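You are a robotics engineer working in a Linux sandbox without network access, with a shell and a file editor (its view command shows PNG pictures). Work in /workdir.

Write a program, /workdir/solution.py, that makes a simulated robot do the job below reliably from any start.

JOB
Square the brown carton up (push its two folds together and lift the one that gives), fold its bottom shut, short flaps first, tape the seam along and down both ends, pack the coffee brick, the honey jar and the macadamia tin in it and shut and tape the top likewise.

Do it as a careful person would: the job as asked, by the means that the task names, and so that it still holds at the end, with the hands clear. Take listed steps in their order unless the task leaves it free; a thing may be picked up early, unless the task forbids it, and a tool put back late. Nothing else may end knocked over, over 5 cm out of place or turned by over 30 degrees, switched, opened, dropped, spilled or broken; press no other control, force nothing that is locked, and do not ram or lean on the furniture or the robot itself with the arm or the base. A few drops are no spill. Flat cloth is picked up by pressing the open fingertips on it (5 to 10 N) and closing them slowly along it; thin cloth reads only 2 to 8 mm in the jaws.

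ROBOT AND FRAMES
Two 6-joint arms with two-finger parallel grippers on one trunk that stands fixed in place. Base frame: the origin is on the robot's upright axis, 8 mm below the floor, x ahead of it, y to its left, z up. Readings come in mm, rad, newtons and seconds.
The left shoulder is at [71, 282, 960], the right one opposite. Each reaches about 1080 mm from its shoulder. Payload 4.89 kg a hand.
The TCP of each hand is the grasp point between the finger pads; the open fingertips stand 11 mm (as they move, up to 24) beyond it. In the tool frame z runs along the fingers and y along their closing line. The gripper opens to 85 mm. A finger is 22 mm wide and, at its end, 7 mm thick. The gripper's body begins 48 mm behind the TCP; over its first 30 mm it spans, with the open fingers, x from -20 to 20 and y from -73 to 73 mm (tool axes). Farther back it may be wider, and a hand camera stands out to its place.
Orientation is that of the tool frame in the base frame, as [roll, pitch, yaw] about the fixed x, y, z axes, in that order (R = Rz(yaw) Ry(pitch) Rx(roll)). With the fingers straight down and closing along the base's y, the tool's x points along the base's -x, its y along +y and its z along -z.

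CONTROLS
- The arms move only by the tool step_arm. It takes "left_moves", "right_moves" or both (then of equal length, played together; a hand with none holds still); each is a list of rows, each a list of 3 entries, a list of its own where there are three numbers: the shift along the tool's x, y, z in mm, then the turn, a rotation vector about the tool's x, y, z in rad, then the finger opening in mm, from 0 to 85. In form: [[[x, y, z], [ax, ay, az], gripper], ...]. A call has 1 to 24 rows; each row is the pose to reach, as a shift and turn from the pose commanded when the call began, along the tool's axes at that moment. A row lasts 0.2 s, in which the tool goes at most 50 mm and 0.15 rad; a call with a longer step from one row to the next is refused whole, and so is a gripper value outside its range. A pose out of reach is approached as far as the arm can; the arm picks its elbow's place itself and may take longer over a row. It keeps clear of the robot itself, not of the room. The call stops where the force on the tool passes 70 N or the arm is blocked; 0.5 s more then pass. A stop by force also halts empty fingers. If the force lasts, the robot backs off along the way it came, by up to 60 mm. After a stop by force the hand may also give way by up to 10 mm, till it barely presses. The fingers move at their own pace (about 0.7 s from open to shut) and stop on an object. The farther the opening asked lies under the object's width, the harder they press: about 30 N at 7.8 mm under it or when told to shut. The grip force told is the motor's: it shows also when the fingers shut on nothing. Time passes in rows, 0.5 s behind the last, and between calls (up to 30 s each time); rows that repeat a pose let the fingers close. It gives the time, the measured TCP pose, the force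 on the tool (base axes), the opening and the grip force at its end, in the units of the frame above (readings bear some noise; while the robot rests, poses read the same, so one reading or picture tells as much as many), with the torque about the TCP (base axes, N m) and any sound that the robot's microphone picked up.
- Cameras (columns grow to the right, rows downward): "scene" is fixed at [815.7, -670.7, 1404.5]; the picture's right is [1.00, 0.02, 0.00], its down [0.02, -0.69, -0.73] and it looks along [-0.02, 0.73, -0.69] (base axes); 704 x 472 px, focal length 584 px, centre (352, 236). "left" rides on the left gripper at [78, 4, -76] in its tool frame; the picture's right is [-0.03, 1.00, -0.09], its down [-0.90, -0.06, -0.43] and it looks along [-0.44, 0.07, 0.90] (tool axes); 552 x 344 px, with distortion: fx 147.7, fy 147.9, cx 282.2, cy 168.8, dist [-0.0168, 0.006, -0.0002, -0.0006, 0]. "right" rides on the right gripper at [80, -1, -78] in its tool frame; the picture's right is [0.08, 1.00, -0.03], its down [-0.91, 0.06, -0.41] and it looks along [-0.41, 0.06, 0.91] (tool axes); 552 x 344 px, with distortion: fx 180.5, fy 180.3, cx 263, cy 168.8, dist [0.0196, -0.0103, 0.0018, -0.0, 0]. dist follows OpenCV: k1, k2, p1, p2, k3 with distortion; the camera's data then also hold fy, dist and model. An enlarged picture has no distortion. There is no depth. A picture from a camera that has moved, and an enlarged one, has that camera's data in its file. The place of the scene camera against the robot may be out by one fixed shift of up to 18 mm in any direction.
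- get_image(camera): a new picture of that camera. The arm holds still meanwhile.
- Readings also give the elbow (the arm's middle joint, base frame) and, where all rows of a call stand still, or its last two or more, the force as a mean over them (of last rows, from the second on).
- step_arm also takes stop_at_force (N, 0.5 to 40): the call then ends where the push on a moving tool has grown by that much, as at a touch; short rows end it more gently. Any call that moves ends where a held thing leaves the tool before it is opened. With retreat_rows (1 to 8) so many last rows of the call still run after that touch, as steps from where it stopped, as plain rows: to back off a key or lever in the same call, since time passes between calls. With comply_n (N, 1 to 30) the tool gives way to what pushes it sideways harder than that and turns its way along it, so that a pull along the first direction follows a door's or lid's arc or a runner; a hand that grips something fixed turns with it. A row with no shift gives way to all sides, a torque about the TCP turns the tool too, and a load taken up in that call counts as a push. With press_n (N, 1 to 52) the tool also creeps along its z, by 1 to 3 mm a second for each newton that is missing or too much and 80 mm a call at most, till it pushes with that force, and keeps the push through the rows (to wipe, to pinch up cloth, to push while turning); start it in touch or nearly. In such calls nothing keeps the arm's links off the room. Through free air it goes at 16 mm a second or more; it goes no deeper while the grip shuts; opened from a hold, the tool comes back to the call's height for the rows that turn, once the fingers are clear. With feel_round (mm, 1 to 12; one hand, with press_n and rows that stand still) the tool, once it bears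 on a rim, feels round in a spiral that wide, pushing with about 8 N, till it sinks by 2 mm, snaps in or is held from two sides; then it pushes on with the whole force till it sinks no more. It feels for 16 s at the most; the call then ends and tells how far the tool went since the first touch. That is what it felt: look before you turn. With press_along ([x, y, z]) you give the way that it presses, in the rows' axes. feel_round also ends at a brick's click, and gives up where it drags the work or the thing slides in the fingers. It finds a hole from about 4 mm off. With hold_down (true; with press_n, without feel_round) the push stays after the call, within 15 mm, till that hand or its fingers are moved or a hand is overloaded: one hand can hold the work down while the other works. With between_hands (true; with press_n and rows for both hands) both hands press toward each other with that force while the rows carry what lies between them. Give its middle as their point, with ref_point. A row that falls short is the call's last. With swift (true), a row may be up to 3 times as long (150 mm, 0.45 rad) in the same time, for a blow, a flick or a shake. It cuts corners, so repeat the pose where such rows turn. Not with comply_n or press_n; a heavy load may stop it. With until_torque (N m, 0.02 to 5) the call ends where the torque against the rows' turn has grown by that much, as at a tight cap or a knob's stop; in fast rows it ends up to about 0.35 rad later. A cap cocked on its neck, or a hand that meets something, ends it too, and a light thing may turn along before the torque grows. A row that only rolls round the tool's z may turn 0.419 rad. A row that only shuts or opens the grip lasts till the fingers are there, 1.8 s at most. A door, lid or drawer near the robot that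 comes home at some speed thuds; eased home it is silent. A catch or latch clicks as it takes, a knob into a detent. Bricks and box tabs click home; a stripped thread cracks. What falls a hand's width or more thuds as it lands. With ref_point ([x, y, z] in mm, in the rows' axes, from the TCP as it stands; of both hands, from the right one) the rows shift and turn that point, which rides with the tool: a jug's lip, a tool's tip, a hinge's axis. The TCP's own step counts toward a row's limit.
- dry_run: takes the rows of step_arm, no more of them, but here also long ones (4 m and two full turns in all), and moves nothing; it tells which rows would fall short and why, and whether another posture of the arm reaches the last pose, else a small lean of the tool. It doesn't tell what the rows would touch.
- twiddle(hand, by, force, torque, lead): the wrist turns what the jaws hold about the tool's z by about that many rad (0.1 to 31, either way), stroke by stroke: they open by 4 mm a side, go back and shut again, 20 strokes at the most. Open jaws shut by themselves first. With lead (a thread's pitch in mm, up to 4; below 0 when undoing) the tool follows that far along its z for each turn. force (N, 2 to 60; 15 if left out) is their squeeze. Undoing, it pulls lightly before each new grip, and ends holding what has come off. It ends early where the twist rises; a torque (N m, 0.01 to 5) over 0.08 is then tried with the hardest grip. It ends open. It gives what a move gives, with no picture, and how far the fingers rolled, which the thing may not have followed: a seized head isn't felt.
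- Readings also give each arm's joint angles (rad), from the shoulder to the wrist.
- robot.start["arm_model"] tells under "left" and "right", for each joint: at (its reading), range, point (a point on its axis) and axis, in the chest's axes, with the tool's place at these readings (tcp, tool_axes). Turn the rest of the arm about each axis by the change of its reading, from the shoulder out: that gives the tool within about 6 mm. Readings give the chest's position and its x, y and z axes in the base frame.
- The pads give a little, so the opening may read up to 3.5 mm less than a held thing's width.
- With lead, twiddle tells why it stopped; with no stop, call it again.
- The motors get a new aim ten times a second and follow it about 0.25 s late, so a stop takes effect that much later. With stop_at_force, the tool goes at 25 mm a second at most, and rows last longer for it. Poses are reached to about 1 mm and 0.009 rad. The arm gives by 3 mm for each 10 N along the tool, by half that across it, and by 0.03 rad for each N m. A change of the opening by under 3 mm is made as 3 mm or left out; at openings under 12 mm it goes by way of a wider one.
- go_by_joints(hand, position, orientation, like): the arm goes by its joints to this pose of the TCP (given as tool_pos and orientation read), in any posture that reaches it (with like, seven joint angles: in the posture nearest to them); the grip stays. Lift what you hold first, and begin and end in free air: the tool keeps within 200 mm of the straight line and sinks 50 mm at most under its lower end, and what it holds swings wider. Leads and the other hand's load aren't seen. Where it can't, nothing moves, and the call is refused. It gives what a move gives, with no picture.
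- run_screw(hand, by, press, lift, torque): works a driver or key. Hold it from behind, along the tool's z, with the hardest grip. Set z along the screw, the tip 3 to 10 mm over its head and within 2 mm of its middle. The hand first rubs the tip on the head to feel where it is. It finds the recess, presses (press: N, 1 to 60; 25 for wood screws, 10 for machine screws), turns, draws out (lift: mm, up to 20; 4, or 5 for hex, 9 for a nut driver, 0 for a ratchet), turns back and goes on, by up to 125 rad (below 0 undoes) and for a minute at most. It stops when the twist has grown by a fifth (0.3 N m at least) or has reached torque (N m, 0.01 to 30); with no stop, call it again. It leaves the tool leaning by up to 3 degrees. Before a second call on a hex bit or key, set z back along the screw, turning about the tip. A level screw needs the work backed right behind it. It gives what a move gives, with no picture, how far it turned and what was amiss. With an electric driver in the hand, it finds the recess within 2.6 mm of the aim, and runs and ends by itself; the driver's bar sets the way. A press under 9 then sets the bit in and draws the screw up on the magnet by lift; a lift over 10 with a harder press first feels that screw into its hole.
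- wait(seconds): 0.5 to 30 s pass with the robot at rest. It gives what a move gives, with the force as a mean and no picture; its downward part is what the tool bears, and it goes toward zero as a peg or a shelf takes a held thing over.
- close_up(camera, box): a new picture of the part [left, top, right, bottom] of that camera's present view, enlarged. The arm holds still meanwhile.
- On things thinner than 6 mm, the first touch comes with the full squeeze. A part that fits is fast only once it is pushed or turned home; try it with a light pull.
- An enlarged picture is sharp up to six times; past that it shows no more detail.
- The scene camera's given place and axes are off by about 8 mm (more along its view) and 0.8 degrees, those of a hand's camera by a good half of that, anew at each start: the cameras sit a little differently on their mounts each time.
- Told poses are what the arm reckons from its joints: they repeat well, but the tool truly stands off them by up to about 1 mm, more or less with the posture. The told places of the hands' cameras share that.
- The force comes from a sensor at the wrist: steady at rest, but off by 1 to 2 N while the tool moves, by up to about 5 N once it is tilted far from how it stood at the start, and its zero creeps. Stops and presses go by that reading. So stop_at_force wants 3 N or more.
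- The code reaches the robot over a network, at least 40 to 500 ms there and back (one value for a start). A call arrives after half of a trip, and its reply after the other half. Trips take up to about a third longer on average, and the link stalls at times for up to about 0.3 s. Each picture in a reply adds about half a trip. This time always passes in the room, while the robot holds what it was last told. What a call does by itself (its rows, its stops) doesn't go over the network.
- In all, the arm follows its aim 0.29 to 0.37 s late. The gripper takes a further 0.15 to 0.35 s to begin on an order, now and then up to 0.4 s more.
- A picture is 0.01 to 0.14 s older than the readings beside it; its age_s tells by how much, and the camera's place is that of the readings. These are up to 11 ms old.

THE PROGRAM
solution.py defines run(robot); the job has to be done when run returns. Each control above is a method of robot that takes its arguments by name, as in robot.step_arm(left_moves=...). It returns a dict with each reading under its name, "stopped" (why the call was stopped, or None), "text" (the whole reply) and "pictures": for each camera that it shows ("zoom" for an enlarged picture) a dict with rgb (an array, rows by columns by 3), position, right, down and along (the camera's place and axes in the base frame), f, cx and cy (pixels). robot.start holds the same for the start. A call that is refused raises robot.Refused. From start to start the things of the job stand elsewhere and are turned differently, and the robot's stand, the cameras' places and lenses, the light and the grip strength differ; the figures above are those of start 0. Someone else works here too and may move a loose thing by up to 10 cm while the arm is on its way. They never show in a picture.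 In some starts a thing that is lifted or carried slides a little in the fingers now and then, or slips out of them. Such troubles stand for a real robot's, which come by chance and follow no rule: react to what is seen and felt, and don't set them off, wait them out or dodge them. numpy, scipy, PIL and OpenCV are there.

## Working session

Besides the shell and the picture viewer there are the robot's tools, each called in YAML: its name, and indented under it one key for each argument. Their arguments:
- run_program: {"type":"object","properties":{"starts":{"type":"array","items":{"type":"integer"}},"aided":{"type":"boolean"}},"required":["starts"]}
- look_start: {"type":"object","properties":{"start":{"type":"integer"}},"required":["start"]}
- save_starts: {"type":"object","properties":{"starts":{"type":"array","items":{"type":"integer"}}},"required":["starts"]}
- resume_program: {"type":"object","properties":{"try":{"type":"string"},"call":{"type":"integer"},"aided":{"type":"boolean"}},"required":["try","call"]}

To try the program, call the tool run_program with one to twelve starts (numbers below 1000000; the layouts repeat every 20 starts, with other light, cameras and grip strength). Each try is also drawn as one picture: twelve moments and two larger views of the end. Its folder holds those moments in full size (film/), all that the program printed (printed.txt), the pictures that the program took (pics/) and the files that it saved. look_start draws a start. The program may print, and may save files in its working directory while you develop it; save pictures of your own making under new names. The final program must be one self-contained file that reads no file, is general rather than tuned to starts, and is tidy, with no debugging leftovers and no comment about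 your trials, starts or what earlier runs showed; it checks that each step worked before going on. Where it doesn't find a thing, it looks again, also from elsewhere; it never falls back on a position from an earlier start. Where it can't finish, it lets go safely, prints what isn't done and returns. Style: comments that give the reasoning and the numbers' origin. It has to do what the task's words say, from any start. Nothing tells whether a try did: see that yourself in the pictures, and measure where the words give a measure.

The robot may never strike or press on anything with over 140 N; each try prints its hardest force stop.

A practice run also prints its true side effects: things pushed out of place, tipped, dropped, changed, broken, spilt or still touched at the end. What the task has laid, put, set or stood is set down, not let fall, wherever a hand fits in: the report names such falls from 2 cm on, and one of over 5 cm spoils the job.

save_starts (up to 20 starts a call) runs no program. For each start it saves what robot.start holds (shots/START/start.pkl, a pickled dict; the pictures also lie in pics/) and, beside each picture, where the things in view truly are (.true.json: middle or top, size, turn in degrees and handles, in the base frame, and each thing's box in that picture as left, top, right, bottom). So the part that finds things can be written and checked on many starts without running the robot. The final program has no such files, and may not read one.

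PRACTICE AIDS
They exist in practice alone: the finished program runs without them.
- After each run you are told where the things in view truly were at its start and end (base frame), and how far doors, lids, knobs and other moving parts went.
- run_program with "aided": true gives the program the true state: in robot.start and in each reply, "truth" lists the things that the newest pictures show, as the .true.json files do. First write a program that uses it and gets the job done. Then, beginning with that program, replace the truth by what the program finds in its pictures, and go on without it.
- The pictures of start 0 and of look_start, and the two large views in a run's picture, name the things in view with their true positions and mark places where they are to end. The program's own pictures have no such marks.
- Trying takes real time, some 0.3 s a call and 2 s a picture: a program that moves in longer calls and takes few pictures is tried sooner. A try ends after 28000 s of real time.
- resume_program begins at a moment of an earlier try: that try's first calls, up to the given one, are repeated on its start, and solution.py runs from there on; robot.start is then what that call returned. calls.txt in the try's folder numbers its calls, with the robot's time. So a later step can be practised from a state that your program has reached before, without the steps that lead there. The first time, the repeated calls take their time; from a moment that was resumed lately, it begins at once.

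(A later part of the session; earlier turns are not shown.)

```bash
cd /workdir && cat src/c_vision.py src/z_dev.py src/c_truth.py dev/mk.py dev/fake.py
```

```text
class Eyes:
    """Finds the things with the hands' cameras, from wherever the hands are."""

    def __init__(self, arms):
        self.arms = arms
        self.table = 740  # a usual table's height, until this one is measured
        self.wide = {hand: (View(arms.readings['pictures'][hand]), arms.pose(hand)) for hand in HANDS}
        self.correction, self.level, self.wood = {}, {}, {}

    def close_up(self, hand, points):
        """An enlarged picture that takes in the points."""
        (view, then), now = self.wide[hand], self.arms.pose(hand)
        pixels = view.pixels(then.p + (points.reshape(-1, 3) - now.p) @ now.R @ then.R.T)
        size = vec(*view.picture['rgb'].shape[1::-1])
        low = np.clip(pixels.min(axis=0) - 8, 0, size - 80)
        box = [*low, *np.clip(pixels.max(axis=0) + 8, low + 80, size)]
        return self.arms.call('close_up', camera=hand, box=[int(side) for side in box])['pictures']['zoom']

    def view(self, hand, points):
        return View(self.close_up(hand, points), self.correction[hand])

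    def calibrate(self, hand, pictures, middle):
        self.correction[hand], self.level[hand] = calibrate(pictures, middle)
        self.wood[hand] = np.nanmedian([hues(View(picture).colours(grid(middle, 160, 8))) for picture in pictures], axis=(0, 1, 2))
        self.table = np.mean(list(self.level.values()))

    def set_table(self, height):
        """Take the table's height as felt; a camera that saw it elsewhere sits off along the fingers."""
        self.table = height
        for hand, (view, pose) in self.wide.items():
            self.correction[hand][:3] += np.clip(self.level[hand] - height, -4, 4) * pose.R[:, 2] @ view.R

    def find(self, hand, shapes, least, near=None, reach=None, yaw=0, span=None):
        """Which of the shapes is in view, and where: the best fits in a wide picture each get a close one."""
        pose = self.arms.pose(hand)
        if not near:
            sight = pose.R @ vec(-0.2, 0, 1)  # through the middle of the view before the fingers
            camera = pose.p + pose.R @ vec(80, 0, -80)
            near, reach = Place(camera + sight * (self.table - camera[2]) / sight[2], yaw), 0.75 * (camera[2] - self.table)
        view, wood, peaks = self.view(hand, grid(near.o + shapes[0].height * Z, reach + shapes[0].radius, 20)), self.wood[hand], []
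        for shape in shapes:
            step, half = 2.5 + shape.radius / 120, span or shape.period / 2
            peaks += match(view, wood, shape, near, reach, steps(-half, half, 130 * step / shape.radius), step)
        for _, place in sorted(peaks, key=lambda peak: -peak[0])[:3]:
            view = self.view(hand, place(circle(0, 0, shapes[0].radius + 20, 0, shapes[0].height)))
            fits = [settle(view, wood, shape, place) for shape in shapes]
            DEV_FITS.append(fits)
            best = int(np.argmax([score * (0.8 if i else 1) for i, (score, _) in enumerate(fits)]))
            if fits[best][0] > least:
                return best, fits[best][1]
        return None

    def flat(self, hand):
        """The flat carton, with its x axis towards the robot's right."""
        found = self.find(hand, [FLAT_SHAPE], 0.25, yaw=-90, span=80)
        return found and found[1]

    def carton(self, hand, stances, near):
        found = self.find(hand, [carton_shape(stance) for stance in stances], 0.3, near, 130, span=45)
        return found and (stances[found[0]], found[1])

    def good(self, hand, name, near=None):
        forms = [GOODS[name]] + [GOODS[name].fallen()] * GOODS[name].round
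        found = self.find(hand, [good_shape(form) for form in forms], 0.45, near, 125)
        return found and forms[found[0]]._replace(place=found[1])

    def gun(self, hand, near=None):
        """The gun's place, and whether it lies upside down."""
        found = self.find(hand, [GUN_SHAPE, UPTURNED_GUN_SHAPE], 0.4, near, 125)
        return found and (found[1], found[0] > 0)

    def gun_slip(self):
        pose = self.arms.pose('right')
        return gun_slip(self.view('right', pose.p + (ROLL - GUN_GRIP) @ GUN_HOLD @ pose.R.T), pose)

    def taped(self, hand, stance, place):
        """Whether the seam is less blue than the card beside it, as the tape is, all along."""
        points = place(grid(stance.top * Z, 96, 6))
        blue = hues(self.view(hand, points).colours(points))[..., 1]
        across = np.abs(place.local(points)[:, 0, 1])
        contrast = np.median(blue[(across > 45) & (across < 70)], axis=0) - np.median(blue[across < 13], axis=0)
        note('taped', np.sort(contrast)[[0, 3, 16]] * 100)
        return np.mean(contrast > 0.06) > 0.9


# ---- development tail
import sys, pickle, os, traceback
np.set_printoptions(precision=1, suppress=True, linewidth=200)
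_J = {}
_call = Arms.call
def _counted(self, control, **k):
    r = _call(self, control, **k); _J['n'] += 1
    for t in r.get('truth') or []: _J['T'][t['name'].replace('brown carton ', '')] = t
    if control in ('get_image', 'close_up'):
        pickle.dump(dict(pic=list(r['pictures'].values())[0], cam=k['camera'], truth=r.get('truth'), T=dict(_J['T']), pose={h: tuple(self.pose(h)) for h in HANDS}, stage=_J['stage'],
                         by=[f.name for f in traceback.extract_stack()[-6:-2]]), open(f"pic{_J['n']:04d}.pkl", 'wb'))
    ex = [l for l in r['text'].split('\n') if l.startswith('heard') and set(re.findall(r'\w+', l)) - {'heard', 'rip'}]
    if 'out of reach' in r['text']: print([l for l in r['text'].split('\n') if 'reach' in l])
    if ex or (r['stopped'] and 'stop_at_force' not in k): print(f"  [{_J['n']}]", (r['stopped'] or '')[:100], ex or '')
    return r
Arms.call = _counted
def _fmt(x):
    if isinstance(x, Place): return f"({x.o[0]:.0f},{x.o[1]:.0f},{x.yaw:.0f})"
    if isinstance(x, Pose): return f"P{x.p.round()}"
    if isinstance(x, (float, np.floating)): return f"{x:.1f}"
    if isinstance(x, dict): return ' '.join(_fmt(v) for v in x.values())
    if isinstance(x, (list, tuple, type({}.values()))): return ' '.join(map(_fmt, x))
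    return str(x)
def note(*a):
    T = _J['T']; j = _J['job']; o = {k: t['now'] for k, t in T.items() if 'now' in t}; s = ''
    live = {t['name'].replace('brown carton ', '') for t in j.arms.readings.get('truth') or []}
    if 'brown carton' in live or 'back wall' in live:
        c = T.get('brown carton'); w = [o[k] for k in ('left wall', 'right wall') if k in live] + [180 - o[k] for k in ('back wall',) if k in live]
        s = f"th{w[0] if w else 0:.0f} " + ' '.join(e[0] + ':' + ','.join(f"{o[n]:.0f}" if (n := f'{q} {e} flap') in live else '?' for q in ('left', 'right', 'front', 'back')) for e in ('bottom', 'top'))
        if 'brown carton' not in live: pass
        elif 'back wall' in live and w[0] > 60:
            m = j.box.local((vec(*c['centre']) + T['back wall']['centre']) / 2); s += f" box{m.round().astype(int)} {wrap(c['yaw'] - j.box.yaw, 180):.0f}/{c['tilt']}"
        else: s += f" c={[int(v) for v in c['centre']]} {c['yaw']:.0f}/{c['tilt']}"
    F = ' '.join(h[0].upper() + ','.join(f"{v:.0f}" for v in j.arms.force(h) @ j.box.R) for h in HANDS)
    print(_J['n'], _fmt(a), '|', s, F)
def shot(cam='scene'):
    if DEV.get('shots', 1): _J['job'].arms.picture(cam)
def _pack(x):
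    if isinstance(x, tuple) and hasattr(x, '_fields'): return ('#' + type(x).__name__, [_pack(v) for v in x])
    if isinstance(x, tuple): return tuple(_pack(v) for v in x)
    if isinstance(x, dict): return {_pack(k): _pack(v) for k, v in x.items()}
    if isinstance(x, list): return [_pack(v) for v in x]
    return x
def _unpack(x):
    if isinstance(x, tuple) and len(x) == 2 and isinstance(x[0], str) and x[0][0] == '#':
        return globals()[x[0][1:]](*[_unpack(v) for v in x[1]])
    if isinstance(x, tuple): return tuple(_unpack(v) for v in x)
    if isinstance(x, dict): return {_unpack(k): _unpack(v) for k, v in x.items()}
    if isinstance(x, list): return [_unpack(v) for v in x]
    return x
def run(robot):
    sys.stdout = open('log.txt', 'w', buffering=1)
    _J.update(n=0, T={}, stage=''); job = _J['job'] = Job(robot); names = list(Job.STEPS)
    first = DEV.get('first') or names[0]
    if DEV.get('state'):
        S = _unpack(pickle.load(open(DEV['state'], 'rb'))); _J['n'] = S['n']; _J['T'] = S['T']
        job.__dict__.update(S['job']); job.eyes.__dict__.update(S['eyes']); job.arms.aim = S['aim']; job.arms.sent = S['sent']; job.arms.picture('scene')
    for name in names[names.index(first):names.index(DEV.get('last') or names[-1]) + 1] + [None]:
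        nxt = name or (names + ['end'])[names.index(_J['stage']) + 1]
        pickle.dump(_pack(dict(n=_J['n'], T=_J['T'], job={k: v for k, v in job.__dict__.items() if k not in ('arms', 'eyes')}, eyes={k: v for k, v in job.eyes.__dict__.items() if k != 'arms'},
                               aim=job.arms.aim, sent=job.arms.sent)), open(f'state_{nxt}.pkl', 'wb'))
        print(f"== {nxt} at call {_J['n']} t={job.arms.readings['time_s']}")
        if not name: break
        _J['stage'] = name
        try: getattr(job, name.rstrip('2'))()
        except Exception as e:
            print('FAIL', repr(e)[:300], [f'{f.name}:{f.lineno}' for f in traceback.extract_tb(e.__traceback__)][1:]); job.arms.picture('scene'); note('fail'); break


class Eyes:
    def __init__(self, arms):
        self.arms = arms
        self.table = 739

    def calibrate(self, hand):
        self.arms.picture(hand)

    def _t(self, hand, name):
        self.arms.picture(hand)
        if not any(t['name'].endswith(name) for t in self.arms.readings['truth']):
            print('NOT IN TRUTH', name)
        return _J['T'].get(name)

    def flat(self, hand):
        a, b = vec(*self._t(hand, 'left wall')['centre']), vec(*_J['T']['back wall']['centre'])
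        return Place(vec(*a[:2], self.table), heading(b - a)).shifted(105)

    def good(self, hand, name):
        t = self._t(hand, name)
        good = GOODS[name]
        return t and (good.fallen() if good.round and 45 < t['tilt'] < 135 else good)._replace(place=Place(vec(*t['centre'][:2], self.table), t['yaw']))

    def gun(self, hand):
        t = self._t(hand, 'red tape gun')
        return t and (Place(vec(*t['centre'][:2], self.table), t['yaw']).shifted(0, 40 * (t['tilt'] > 90)), t['tilt'] < 90)

    def box(self, hand, stance, near):
        self.arms.picture(hand)
        o, yaw = true_box(self.arms.readings['truth'], near.o + stance.middle * Z)
        return Place(vec(*o[:2], self.table), near.yaw + wrap(yaw - near.yaw, 180)) if abs(o[2] - self.table - stance.middle) < 10 else None

    def roller(self):
        self.arms.picture('right')
        return (GUN_ROLLER - GUN_GRIP) @ GUN_HOLD

    def taped(self, hand, stance, place):
        return True


def true_box(truth, guess):
    T = {t['name'].replace('brown carton ', ''): t for t in truth}
    for name, half, turn in (('back wall', 77, 0), ('right wall', 107, 90), ('left wall', 107, 90)):
        if name in T:
            t = T[name]; c = vec(*t['centre']); d = unit(c - t['pivot']); a = unit(vec(*t['axis'])); n = np.cross(a, d)
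            return c + half * n * np.sign((guess - c) @ n), heading(d) + turn if abs(a[2]) > 0.5 else heading(a) + 90
    print('NO WALL IN TRUTH')
    return guess, -92
"""mk.py [from=RUN:stage] [last=stage] [eyes=truth|vision] [shots=0]"""
import sys,glob,re
a=dict(x.split('=') for x in sys.argv[1:]); D={'last':a.get('last'),'shots':int(a.get('shots',1))}
if 'from' in a:
    r,st=a['from'].split(':'); run=glob.glob(f'/workdir/runs/{r}' if '_' in r else f'/workdir/runs/{int(r):03d}_*')[0]
    D.update(first=st,state=f'{run}/state_{st}.pkl'); print('resume',run.split('/')[-1],re.search(f'== {st} at call (\\d+)',open(run+'/log.txt').read()).group(1))
D.update({k:v for k,v in a.items() if k not in('from','last','shots')})
parts=['a_base','b_things','c_'+a.get('eyes','truth'),'d_job','z_dev']
s=''.join(open(f'/workdir/src/{p}.py').read() for p in parts)+f'DEV = {D!r}\n'
compile(s,'s','exec'); open('/workdir/solution.py','w').write(s)
"offline check of reach and clearance for all rows: fake.py layouts..."
import sys; sys.path.insert(0,'/workdir/dev')
import geo,lib,lay,traceback,os,pickle
exec(''.join(open(f'/workdir/src/{p}.py').read() for p in('a_base','b_things','c_truth')))
src=re.sub(r'(?m)^( +)note\(.*$',r'\1pass',open('/workdir/src/d_job.py').read())
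exec(compile(src,'d_job','exec'))
GUN={0:(895,-400,-35),2:(860,-355,-25),11:(920,-537,17),12:(840,-560,50),15:(990,-490,54),18:(1080,-560,10)}
if os.path.exists('/workdir/state/guns.pkl'): GUN.update(pickle.load(open('/workdir/state/guns.pkl','rb')))
note=shot=lambda *a:None
FULL=len(sys.argv)<=3
def move(self,left=(),right=(),pace=FAST,touch=None):
    rows=self.rows({'left':list(left),'right':list(right)},pace); self.t+=0.2*len(rows)+0.8
    if touch==4: rows=rows[:len(rows)*(1 if stage=='survey' else 2)//(2 if stage=='survey' else 3)]
    f=[x for x in traceback.extract_stack() if x.filename=='d_job']; w=f'{f[-1].name}:{f[-1].lineno}'+(f'<{f[-2].lineno}' if len(f)>1 and f[-2].name!='persist' else '')
    for r in rows[::-1][::2 if pace>20 else 6]:
        C={}
        for h in HANDS:
            rec('stretch',-stretch(h,r[h]),w+h[0]); rec('roll',-abs(roll_of(h,r[h])),w+h[0])
            if not FULL and stage[:3] in('lay','cut','shu') and 'gun' not in w: continue
            C[h]=geo.caps(h,r[h].p,r[h].R); cam=r[h].p+r[h].R@vec(84,0,-92)
            rec('table',geo.table(C[h][:6]+[('cam',cam,cam,20)],ZT,580)[0],w+h[0]); rec('owncam',geo.gap([('c',cam,cam,20)],C[h][2:4])[0],w+h[0])
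            if not any(x.name in('take','park') for x in f) and h not in self.holding:
                P=np.vstack([hand_points(r[h])]+[geo.seg(a,b,4)+d*rr for n,a,b,rr in C[h][2:7] for d in(-Z,X,Y)])
                for g in list(job.goods.values())+[Thing('gun',108,108,58,True,gunp.shifted(36,7)),Thing('h',130,22,50,False,gunp.shifted(-88,-20))]*('gun' not in w):
                    rec('things',g.distance(P[P[:,2]<ZT+g.height+5]).min(initial=99),w+h[0]+g.name[:3])
        if len(C)<2: continue
        if 'right' in self.holding:
            G=geo.guncaps(r['right'].p,r['right'].R); C['right']+=G
            if pace>30: rec('guntable',geo.table(G,ZT)[0],w)
        g=geo.gap(*C.values()); rec('gap',g[0],w+' '+g[1])
    self.aim=dict(rows[-1])
    return touch==4
def rec(k,v,w): REC.setdefault(k,{}); REC[k][w]=min(REC[k].get(w,(1e9,)),(v,s))
def set_grip(s,h,g): s.aim[h]=s.aim[h].grip(g); return 3.6
Arms.move=move; Arms.press=lambda *a,**k:None; Arms.call=lambda *a,**k:None; Arms.picture=lambda s,c:None; Arms.set_grip=set_grip; Arms.t=0
_pose=Arms.pose; Arms.pose=lambda s,h:s.aim[h] if hasattr(s,'aim') else _pose(s,h)
Job.squeeze=lambda j,p:-norm(j.arms.aim['left'].p-j.arms.aim['right'].p)
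Job.persist=lambda j,f,*a:f(*a)
Job.expect=lambda *a:None
class R: pass
REC={}
for s in map(int,sys.argv[1:]):
    T=lay.things(s); A,u,ZT=lay.carton(T); R.start=pickle.load(open(f'/workdir/shots/{s}/start.pkl','rb')); _J={'T':T}
    job=Job(R); E=job.eyes; E.table=ZT; t=T.get('red tape gun') or lay.things(s+20).get('red tape gun'); gunp=job.spot(*(GUN.get(s) or (t and (*t['centre'][:2],t['yaw'])) or (900,-560,0)))
    E.flat=lambda h:job.flat or Place(A+180*u,heading(u)); E.box=lambda h,st,near:near
    E.gun=lambda h:(gunp,True); E.good=lambda h,n,*a:job.goods.get(n) or GOODS[n]._replace(place=job.spot(*T[n]['centre'][:2],T[n]['yaw']))
    for stage in Job.STEPS:
        try: getattr(job,stage.rstrip("2"))()
        except Exception as e: print(s,stage,repr(e),[x.lineno for x in traceback.extract_tb(e.__traceback__)]); 
    print(s,'t',int(job.arms.t),end='; ')
print()
for k,d in REC.items(): print(k,' | '.join(f'{abs(v) if k in("stretch","roll") else v:.3g} {w} L{l}' for w,(v,l) in sorted(d.items(),key=lambda x:x[1])[:7 if k=='stretch' else 5]))
```

```bash
cd /workdir && sed -n 1,400p src/d_job.py
```

```text
# ----------------------------------------------------------------------------------- the job

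FREE, TIGHT = HALF_LENGTH + 28, HALF_LENGTH - 4  # fingertips beside the end walls; 6 mm into each gives 14 N


def beside_ends(hand, height, pitch, reach):
    """Two fingertips before the middle of an end wall, pointing `pitch` below level, wrist leaning out."""
    side = SIDE[hand]
    pose = tips_at((side * reach, 0, height), attitude(90 - 90 * side, 22), 60, -1)
    return pose.turned(rot(X, 90 - pitch), height * Z)


def on_flap(inward, crease, angle, radius):
    """A point on the outer face of a flap that is folded `angle` towards `inward`."""
    hinge = crease * Z - inward * (HALF_LENGTH if inward[0] else HALF_WIDTH)
    return hinge + rot(np.cross(Z, inward), angle) @ (radius * Z - BOARD / 2 * inward)


class Job:
    def __init__(self, robot):
        self.arms = Arms(robot)
        self.eyes = Eyes(self.arms)
        self.goods = {}  # those on the table, as last seen
        self.flat = None  # where the carton lies while it is flat
        self.carton = self.stance = None  # where and how it stands after that
        self.load = None  # the good that the left hand took last, and that grasp
        self.pinned = False  # whether the left hand holds untaped flaps down
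        self.gun_home = None
        self.roller = None  # where the held gun's roller is, in the tool frame

    def spot(self, x, y, yaw=0):
        return Place(vec(x, y, self.eyes.table), yaw)

    @property
    def bench(self):
        """Where the carton is squared: all of it on the table, both folds in reach, clear of the gun."""
        gun = self.gun_home(GUN_OUTLINE)[:, 1].max()
        return self.spot(822, max(-70, gun + 255), -90)

    @property
    def stand(self):
        """Where it is turned over and packed."""
        return self.spot(790, max(-55, self.bench.o[1] - 20), -92)

    @property
    def box(self):
        """Where it is shut: askew, so that the gun reaches both ends and the arms pass each other."""
        return self.spot(810, -25, -57)

    @property
    def crease(self):
        """The height of the upper flaps' hinges."""
        return self.stance.middle + WALL_HEIGHT / 2

    # ---------------------------------------------------------------- looking and recovering

    def overview(self, y, x=750):
        return self.spot(x, y)(Pose(340 * Z, attitude(180, 7), 85))

    def rest(self, *hands):
        self.arms.travel(**{hand: self.overview({'left': 270, 'right': -450}[hand]) for hand in hands})

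    def search(self, what, hand, look, *arguments):
        """Look from where the hand is, then from other places above its side of the table."""
        found = look(hand, *arguments)
        for y, x in {'left': ((120, 790), (330, 690), (-40, 700)), 'right': ((-260, 780), (-600, 800), (-380, 660), (-160, 720))}[hand]:
            if not found:
                self.arms.travel(**{hand: self.overview(y, x)})
                found = look(hand, *arguments)
        if not found:
            raise Trouble(f'the {what} is nowhere to be seen')
        return found

    def find_good(self, name):
        self.goods[name] = self.search(name, 'left', self.eyes.good, name)
        return self.goods[name]

    def find_carton(self, near, *stances):
        """Look down on the erected carton; note where it is, and in which of the stances."""
        arms = self.arms
        top = max(stance.top for stance in stances)
        here = arms.aim['right']
        if here.p[2] < self.eyes.table + top + 60:
            arms.move(right=[within_reach('right', here.back(25).up(max(0, self.eyes.table + top + 20 - here.p[2])))])
        for x, y, height, lean in ((60, -30, 190, 8), (130, -60, 220, 12), (10, -70, 220, 5)):
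            camera = near.yaw + wrap(-100 - near.yaw) / 2
            arms.travel(right=within_reach('right', Pose(near((x, y, min(top + height, 430))), attitude(camera, lean), 85)))
            found = self.eyes.carton('right', stances, near)
            if found:
                self.stance, self.carton = found
                if norm(self.carton.o - near.o) > 5: note('carton', self.carton, near)
                return
        raise Trouble('the carton does not stand as it should')

    def withdraw(self):
        """Take the hands out of the work, the left one first, as its arm may lie over the right one."""
        arms = self.arms
        for hand in HANDS[self.pinned:]:
            here = arms.aim[hand]
            if hand not in arms.holding:
                here = here.grip(min(85, here.g + 10))
            arms.move(pace=SLOW, **{hand: [here, here.back(15).up(20)]})
            level = self.eyes.table + (self.stance.top if self.stance else 150) + (220 if hand in arms.holding else 60)
            high = within_reach(hand, here.back(40).up(max(20, level - here.p[2])))
            arms.move(pace=STEADY, **{hand: [high]})
            if hand == 'left':
                arms.travel(left=self.overview(380, 800).up(50).grip(high.g))
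            elif hand in arms.holding:
                arms.travel(right=within_reach(hand, self.gun_at(200, self.stance.top + 50, -35)))
                self.return_gun()
        self.rest('right')
        if 'left' in arms.holding:
            self.park()
        self.rest(*HANDS[self.pinned:])

    def persist(self, step, *arguments):
        """Do a step; where it goes wrong, draw back and begin it anew with a fresh look."""
        for _ in range(3):
            try:
                return step(*arguments)
            except Trouble as trouble:
                print(f'{step.__name__}: {trouble}; trying again')
                note('trouble', [f'{f.name}:{f.lineno}' for f in traceback.extract_tb(trouble.__traceback__)][1:]); shot()
                try:
                    self.withdraw()
                except Slipped:
                    self.withdraw()
        return step(*arguments)

    # ------------------------------------------------------------------------ getting ready

    def calibrate(self):
        """Look at the table from five sides with each camera, to learn how it sits on its bracket."""
        middles = {hand: vec(840, -260 * SIDE[hand], self.eyes.table) for hand in HANDS}
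        pictures = {hand: [] for hand in HANDS}
        for camera, lean, x, y in ((90, 0, -30, 0), (135, -15, -30, 50), (270, 0, -30, 0), (225, 10, -50, -50), (180, -15, -30, 0)):
            self.arms.travel(**{hand: Pose(middles[hand] + (x, y * side, 285), attitude(-side * camera, lean), 85)
                                for hand, side in SIDE.items()})
            for hand in HANDS:
                pictures[hand].append(self.eyes.close_up(hand, grid(middles[hand], 160, 160)))
        for hand in HANDS:
            self.eyes.calibrate(hand, pictures[hand], middles[hand])

    def survey(self):
        """Find the table's exact height by touching the flat carton, then the places of all things."""
        arms, eyes = self.arms, self.eyes
        self.calibrate()
        arms.travel(left=self.overview(190), right=self.overview(-190))
        flat = self.search('carton', 'right', eyes.flat)
        top = tips_at(flat((50, -30, FLAT_HEIGHT)), attitude(180), 60)
        arms.travel(right=top.up(22))
        higher = arms.feel('right', top.up(-9)).p[2] - top.p[2]
        if higher > 8:
            raise Trouble('the hand did not come down on the carton')
        eyes.set_table(eyes.table + higher)
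        arms.travel(right=self.overview(min(flat.o[1], -120)))
        self.flat = self.search('carton', 'right', eyes.flat)
        self.rest('right')
        self.gun_home, _ = self.search('tape gun', 'right', eyes.gun)
        for name in GOODS:
            self.find_good(name)
        note('table', eyes.table - _J['T']['honey jar']['foot_top_z'][0], [z - eyes.table for z in eyes.level.values()], self.flat, self.gun_home, [g.place for g in self.goods.values()])

    def in_the_way(self, good):
        """Whether a good would meet the carton, or a low hand with its camera, during the work."""
        zones = [(self.stand, 245), (self.box, 200)] + ([] if self.carton else [(self.flat, 195), (self.bench, 245)])
        for place, reach in zones:
            x, y, _ = place.local(good.place.o)
            if x > -reach - good.length / 2 and abs(y) < 140 + good.length / 2:
                return True
        return False

    def clear_table(self):
        for name in sorted(self.goods, key=lambda name: -self.goods[name].place.o[1]):
            if self.in_the_way(self.find_good(name)):
                self.persist(self.put_aside, name)

    def fetch_carton(self):
        """Slide the flat carton to the bench under both hands: card holds better on the pads than on wood."""
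        arms = self.arms
        goal = self.bench.shifted(15)
        for _ in range(4):
            arms.travel(left=self.overview(270), right=self.overview(self.flat.o[1] - 20, 790).up(-50))
            flat = self.flat = self.search('carton', 'right', self.eyes.flat)
            if norm(flat.o - goal.o) < 12 and abs(flat.yaw - goal.yaw) < 4:
                return
            way = [flat.towards(goal, part) for part in steps(0, 1, 0.1)]
            holds = {}
            for hand, x in (('left', -130), ('right', 110)):
                camera = heading(SHOULDER[hand] - flat.o) - way[4].yaw
                options = [tips_at((x, -15, FLAT_HEIGHT), attitude(camera, lean), 40, np.sign(lean)) for lean in (0, 10, 20, 30)]
                holds[hand] = next((hold for hold in options if reachable(hand, flat(hold).up(90), goal(hold).up(40))), options[-1])
            arms.travel(**{hand: flat(hold).back(50).up(40) for hand, hold in holds.items()})
            arms.move(**{hand: [flat(hold).up(6)] for hand, hold in holds.items()}, pace=SLOW)
            arms.press(HANDS, -Z, 12, {hand: arms.force(hand) for hand in HANDS}, 20)
            sink = {hand: arms.aim[hand].p[2] - flat(holds[hand]).p[2] for hand in HANDS}
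            arms.move(**{hand: [place(holds[hand]).up(sink[hand]) for place in way] for hand in HANDS}, pace=SLOW)
            arms.move(**{hand: [arms.aim[hand].grip(50).up(60)] for hand in HANDS})
            self.flat = goal
        raise Trouble('the carton does not slide to the bench')

    # -------------------------------------------------------------------------------- goods

    def obstacles(self, but):
        things = [good for name, good in self.goods.items() if name != but]
        if self.carton:
            things.append(Thing('carton', 2 * HALF_LENGTH + 10, 2 * HALF_WIDTH + 10, self.stance.top, place=self.carton))
        return things

    def room(self, pose, but):
        """The least gap between a hand and what stands around it."""
        points = np.vstack([hand_points(pose.back(distance)) for distance in (0, 30, 60)])
        heights = points[:, 2] - self.eyes.table
        gaps = [thing.distance(points[heights < thing.height + 10]).min(initial=99) for thing in self.obstacles(but)]
        return min(gaps, default=99) if heights.min() > 6 else 0

    def best_grasp(self, good, style=None):
        """The left hand's best grasp on a good; a `style` fixes its lean and its offset from the middle.

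        A block far away can only be reached askew; the closing fingers turn it into line.
        """
        leans, offset = ([style[0]], style[1]) if style else ((0, 10, 20, 30, -10, -20, -30, -40, -50), 0)
        sways = [0] if style else (0, -10, 10, -20, 20)
        best, least = None, np.inf
        for lean, sway, camera in product(leans, sways, range(0, 360, 15)):
            askew = 0 if good.round else abs(wrap(camera, 180))
            R = attitude(camera, lean) @ rot(X, sway)
            point = max(35, good.round * (good.height - 14)) * Z - offset * rot(Z, camera) @ X
            pose = good.place(Pose(point, R, 85 if askew else good.width + 24))
            cost = abs(lean) + 2 * askew + 3 * abs(sway) + abs(roll_of('left', pose)) / 20
            if askew <= (0 if style else 30) and cost < least and reachable('left', pose, pose.back(80).up(20)):
                room = self.room(pose, good.name)
                cost += 5 * max(0, 15 - room)
                if room > (8 if style else 2) and cost < least:
                    best, least = pose, cost
        return best

    def take(self, name, style=None):
        """Pick a good up, after a close look has shown it where the hand is heading."""
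        arms = self.arms
        good = self.goods[name]
        for _ in range(4):
            grasp = self.best_grasp(good, style)
            if not grasp:
                raise Trouble(f'the {name} cannot be grasped where it is')
            self.fly(grasp.back(80).up(20))
            seen = self.eyes.good('left', name, good.place)
            if not seen:
                raise Trouble(f'the {name} is not where it was')
            shift, turn = seen.place.o - good.place.o, 0 if seen.round else wrap(seen.place.yaw - good.place.yaw, 180)
            settled = seen.round == good.round and norm(shift) < 12 and abs(turn) < 10
            grasp = grasp.turned(rot(Z, turn), good.place.o).moved(shift)
            good = self.goods[name] = seen
            if settled:
                break
            note('MOVED', name, shift, turn)
        else:
            raise Trouble(f'the {name} does not keep still')
        arms.move(left=[grasp.back(55)], pace=STEADY)
        arms.ease(left=[grasp])
        arms.grasp('left', good.width, 9)
        self.load = good, arms.aim['left']
        arms.move(left=[arms.aim['left'].up(10), arms.aim['left'].back(60).up(40)], pace=STEADY)

    def fly(self, goal):
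        """Bring the left hand to a pose, by a way high enough to clear the carton if it passes near."""
        arms = self.arms
        here = arms.aim['left']
        way = arms.swing('left', goal)
        if self.carton and min(norm((pose.p - self.carton.o)[:2]) for pose in [here] + way) < 260:
            level = self.eyes.table + self.stance.top + 70
            way = [pose.up(max(0, level - pose.p[2])) for pose in [here.grip(goal.g)] + way] + [goal]
        arms.move(left=[within_reach('left', pose) for pose in way[:-1]] + [goal])

    def park(self):
        """Set the good in the left hand on the nearest free place from which it can be packed."""
        arms = self.arms
        good, held = self.load
        options = []
        for x, y, camera in product(range(730, 920, 20), range(195, 340, 20), (180, 150, 210, 90, 270)):
            turn = wrap(camera - heading(held.R[:, 0]))
            there = good._replace(place=self.spot(x, y, camera))
            pose = held.turned(rot(Z, turn), good.place.o).moved(there.place.o - good.place.o)
            if not self.in_the_way(there) and reachable('left', pose, pose.up(85), pose.back(80).up(25)):
                gap = min([thing.distance(there.place.o)[0] - good.length / 2 for thing in self.obstacles(good.name)] + [40])
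                room = min(self.room(pose.grip(good.width + 24), good.name), gap, 20)
                options.append((norm(there.place.o - good.place.o) + abs(camera - 180) - 5 * gap - 30 * room, there, pose))
        _, there, pose = min(options, key=lambda option: option[0])
        self.fly(pose.up(85))
        arms.move(left=[pose.up(20)], pace=SLOW)
        arms.feel('left', pose.up(-10))
        arms.release('left', good.width + 20)
        arms.move(left=[arms.aim['left'].back(50), arms.aim['left'].back(80).up(20)])
        self.goods[good.name] = there

    def put_aside(self, name):
        self.find_good(name)
        self.take(name)
        self.park()
        self.fly(self.overview(190))

    # ----------------------------------------------------------------------------- squaring

    def square(self):
        """Push the two folds together and lift the right one, then bend the creases far enough to stay."""
        arms = self.arms
        self.fetch_carton()
        tube = self.flat.shifted(-FLAT_LENGTH / 2)  # a frame at the left fold

        def left_fold(shift=0, lean=0):
            return tube(tips_at((shift, 0, 2 + 2 * FINGER * sin(lean)), attitude(180, lean), 60, -1)).up(lift['left'])

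        def right_fold(angle, shift=0):
            # Past 30 degrees the fingertips move to 12 mm under the fold, so as not to slip over it.
            radius = np.interp(angle, (30, 65), (SHORT_WALL, 138))
            x = LONG_WALL + (SHORT_WALL if angle < 90 else radius) * cos(angle) + 3 * sin(angle)
            height = max(2, radius * sin(angle) + np.interp(angle, (30, 65), (-3, 3)))
            return tube(tips_at((x + shift, 0, height), attitude(0), 60, -1)).up(lift['right'])

        lift = dict.fromkeys(HANDS, 0)
        beside = {'left': left_fold(-14), 'right': right_fold(0, 14)}
        arms.travel(**{hand: pose.up(90) for hand, pose in beside.items()})
        arms.move(**{hand: [pose.up(16)] for hand, pose in beside.items()}, pace=STEADY)
        for hand, pose in beside.items():  # the folds are 9 mm high, so each hand feels for the table
            lift[hand] = arms.feel(hand, pose.up(-10)).p[2] + 2 - pose.p[2]
            arms.aim[hand] = pose.up(lift[hand])
        if max(lift.values()) > 6:
            raise Trouble('a hand came down on the carton')
        # Each arm gives 2.2 N/mm, and the flat carton only opens under about 50 N.
        plan = ((0, -14), (0, 24), (10, 24), (15, 17), (20, 11), (30, 5), (45, 2.5), (60, 1.5))
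        for angle, overlap in plan:
            arms.move(left=[left_fold(overlap)], right=[right_fold(angle, -overlap)], pace=5)
            if angle == 0 < overlap: note('squeeze', self.squeeze(tube))
            if angle == 0 < overlap and self.squeeze(tube) < 20:
                raise Trouble('the folds are not between the hands')
        # The left hand leans away from the rising wall, and both move on so that it needs no more room.
        plan = ((65, 12, 8), (75, 32, 18), (90, 60, 27))
        arms.move(left=[left_fold(shift - 2, lean) for _, shift, lean in plan],
                  right=[right_fold(angle, shift) for angle, shift, _ in plan], pace=SLOW)
        tube = tube.shifted(60)
        arms.move(right=[right_fold(angle) for angle in steps(90, 22, 12)], pace=STEADY)
        pin = tube(tips_at((117, -118, BOARD), attitude(-90, 42), 34, 1))
        outside = pin.moved(tube.R @ vec(0, -45, 10))
        clear = left_fold(-20, 27).up(150)
        arms.move(left=[left_fold(-20, 27).up(10), clear] + arms.swing('left', outside.up(150).moved(tube.R @ vec(-40, -20, 0)), clear))
        arms.move(left=[outside, pin.up(8)], pace=STEADY)
        arms.press(['left'], -Z, 20, {'left': arms.force('left')}, 25)
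        arms.move(right=[right_fold(angle) for angle in steps(22, 135, 10)], pace=SLOW)
        arms.call('wait', seconds=10)
        arms.move(right=[right_fold(angle) for angle in steps(135, 60, 10)], pace=SLOW)
        arms.move(left=[pin.up(8), outside], right=[right_fold(60, 20)], pace=STEADY)
        arms.move(left=[outside.moved(tube.R @ vec(x, -20, 90)) for x in (-40, -220)])
        note('free')
        self.find_carton(tube.shifted(LONG_WALL / 2), TUBE)

    # ------------------------------------------------------------- moving the erected carton

    def by_the_ends(self, *poses, pace=STEADY):
        """Move both hands through (place, height, pitch, reach) poses beside the end walls."""
        self.arms.move(pace=pace, **{hand: [place(beside_ends(hand, *rest)) for place, *rest in poses]
                                     for hand in HANDS})

    def squeeze(self, place):
        return (self.arms.force('right') - self.arms.force('left')) @ place.R[:, 0] / 2

    def clasp(self, height, pitch):
        """Take the carton between the hands.  Two fingertips on each end wall square it and centre it."""
        arms, place = self.arms, self.carton
        arms.travel(**{hand: within_reach(hand, place(beside_ends(hand, self.stance.top + 50, 70, FREE + 20))) for hand in HANDS})
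        arms.ease(**{hand: [place(beside_ends(hand, height + up, pitch, FREE + up / 2)) for up in (30, 0)] for hand in HANDS})
        zero = self.squeeze(place)
        self.by_the_ends((place, height, pitch, TIGHT), pace=5)
        if self.squeeze(place) - zero < 5:
            raise Trouble('the carton is not between the hands')

    def let_go(self, place, height, pitch):
        self.by_the_ends((place, height, pitch, TIGHT + 10), (place, height, pitch, FREE), pace=SLOW)
        self.by_the_ends((place, height + 40, 80, FREE + 20))

    def quarter_turn(self, before, after):
        """Turn the carton's near side up and set it on the stand."""
        arms, goal = self.arms, self.stand
        low = 24  # any flatter, and the forearms come down on the table's edge
        high = 162  # its corners swing on a radius of 149 mm
        for _ in range(3):
            self.find_carton(self.carton, self.stance, *({before, after} - {self.stance}))
            if self.stance == after:
                return
            self.clasp(before.middle, low)
            way = [(self.carton.towards(goal, part), high, low + 90 * part, TIGHT) for part in np.linspace(0, 1, 15)]
            self.carton, self.stance = goal, after
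            self.by_the_ends(*way)
            zero = sum(arms.force(hand)[2] for hand in HANDS)
            for height in after.middle + np.arange(9, -12, -2.5):
                self.by_the_ends((goal, height, low + 90, TIGHT), pace=SLOW)
                if sum(arms.force(hand)[2] for hand in HANDS) - zero > 4:
                    break
            note('down', height)
```

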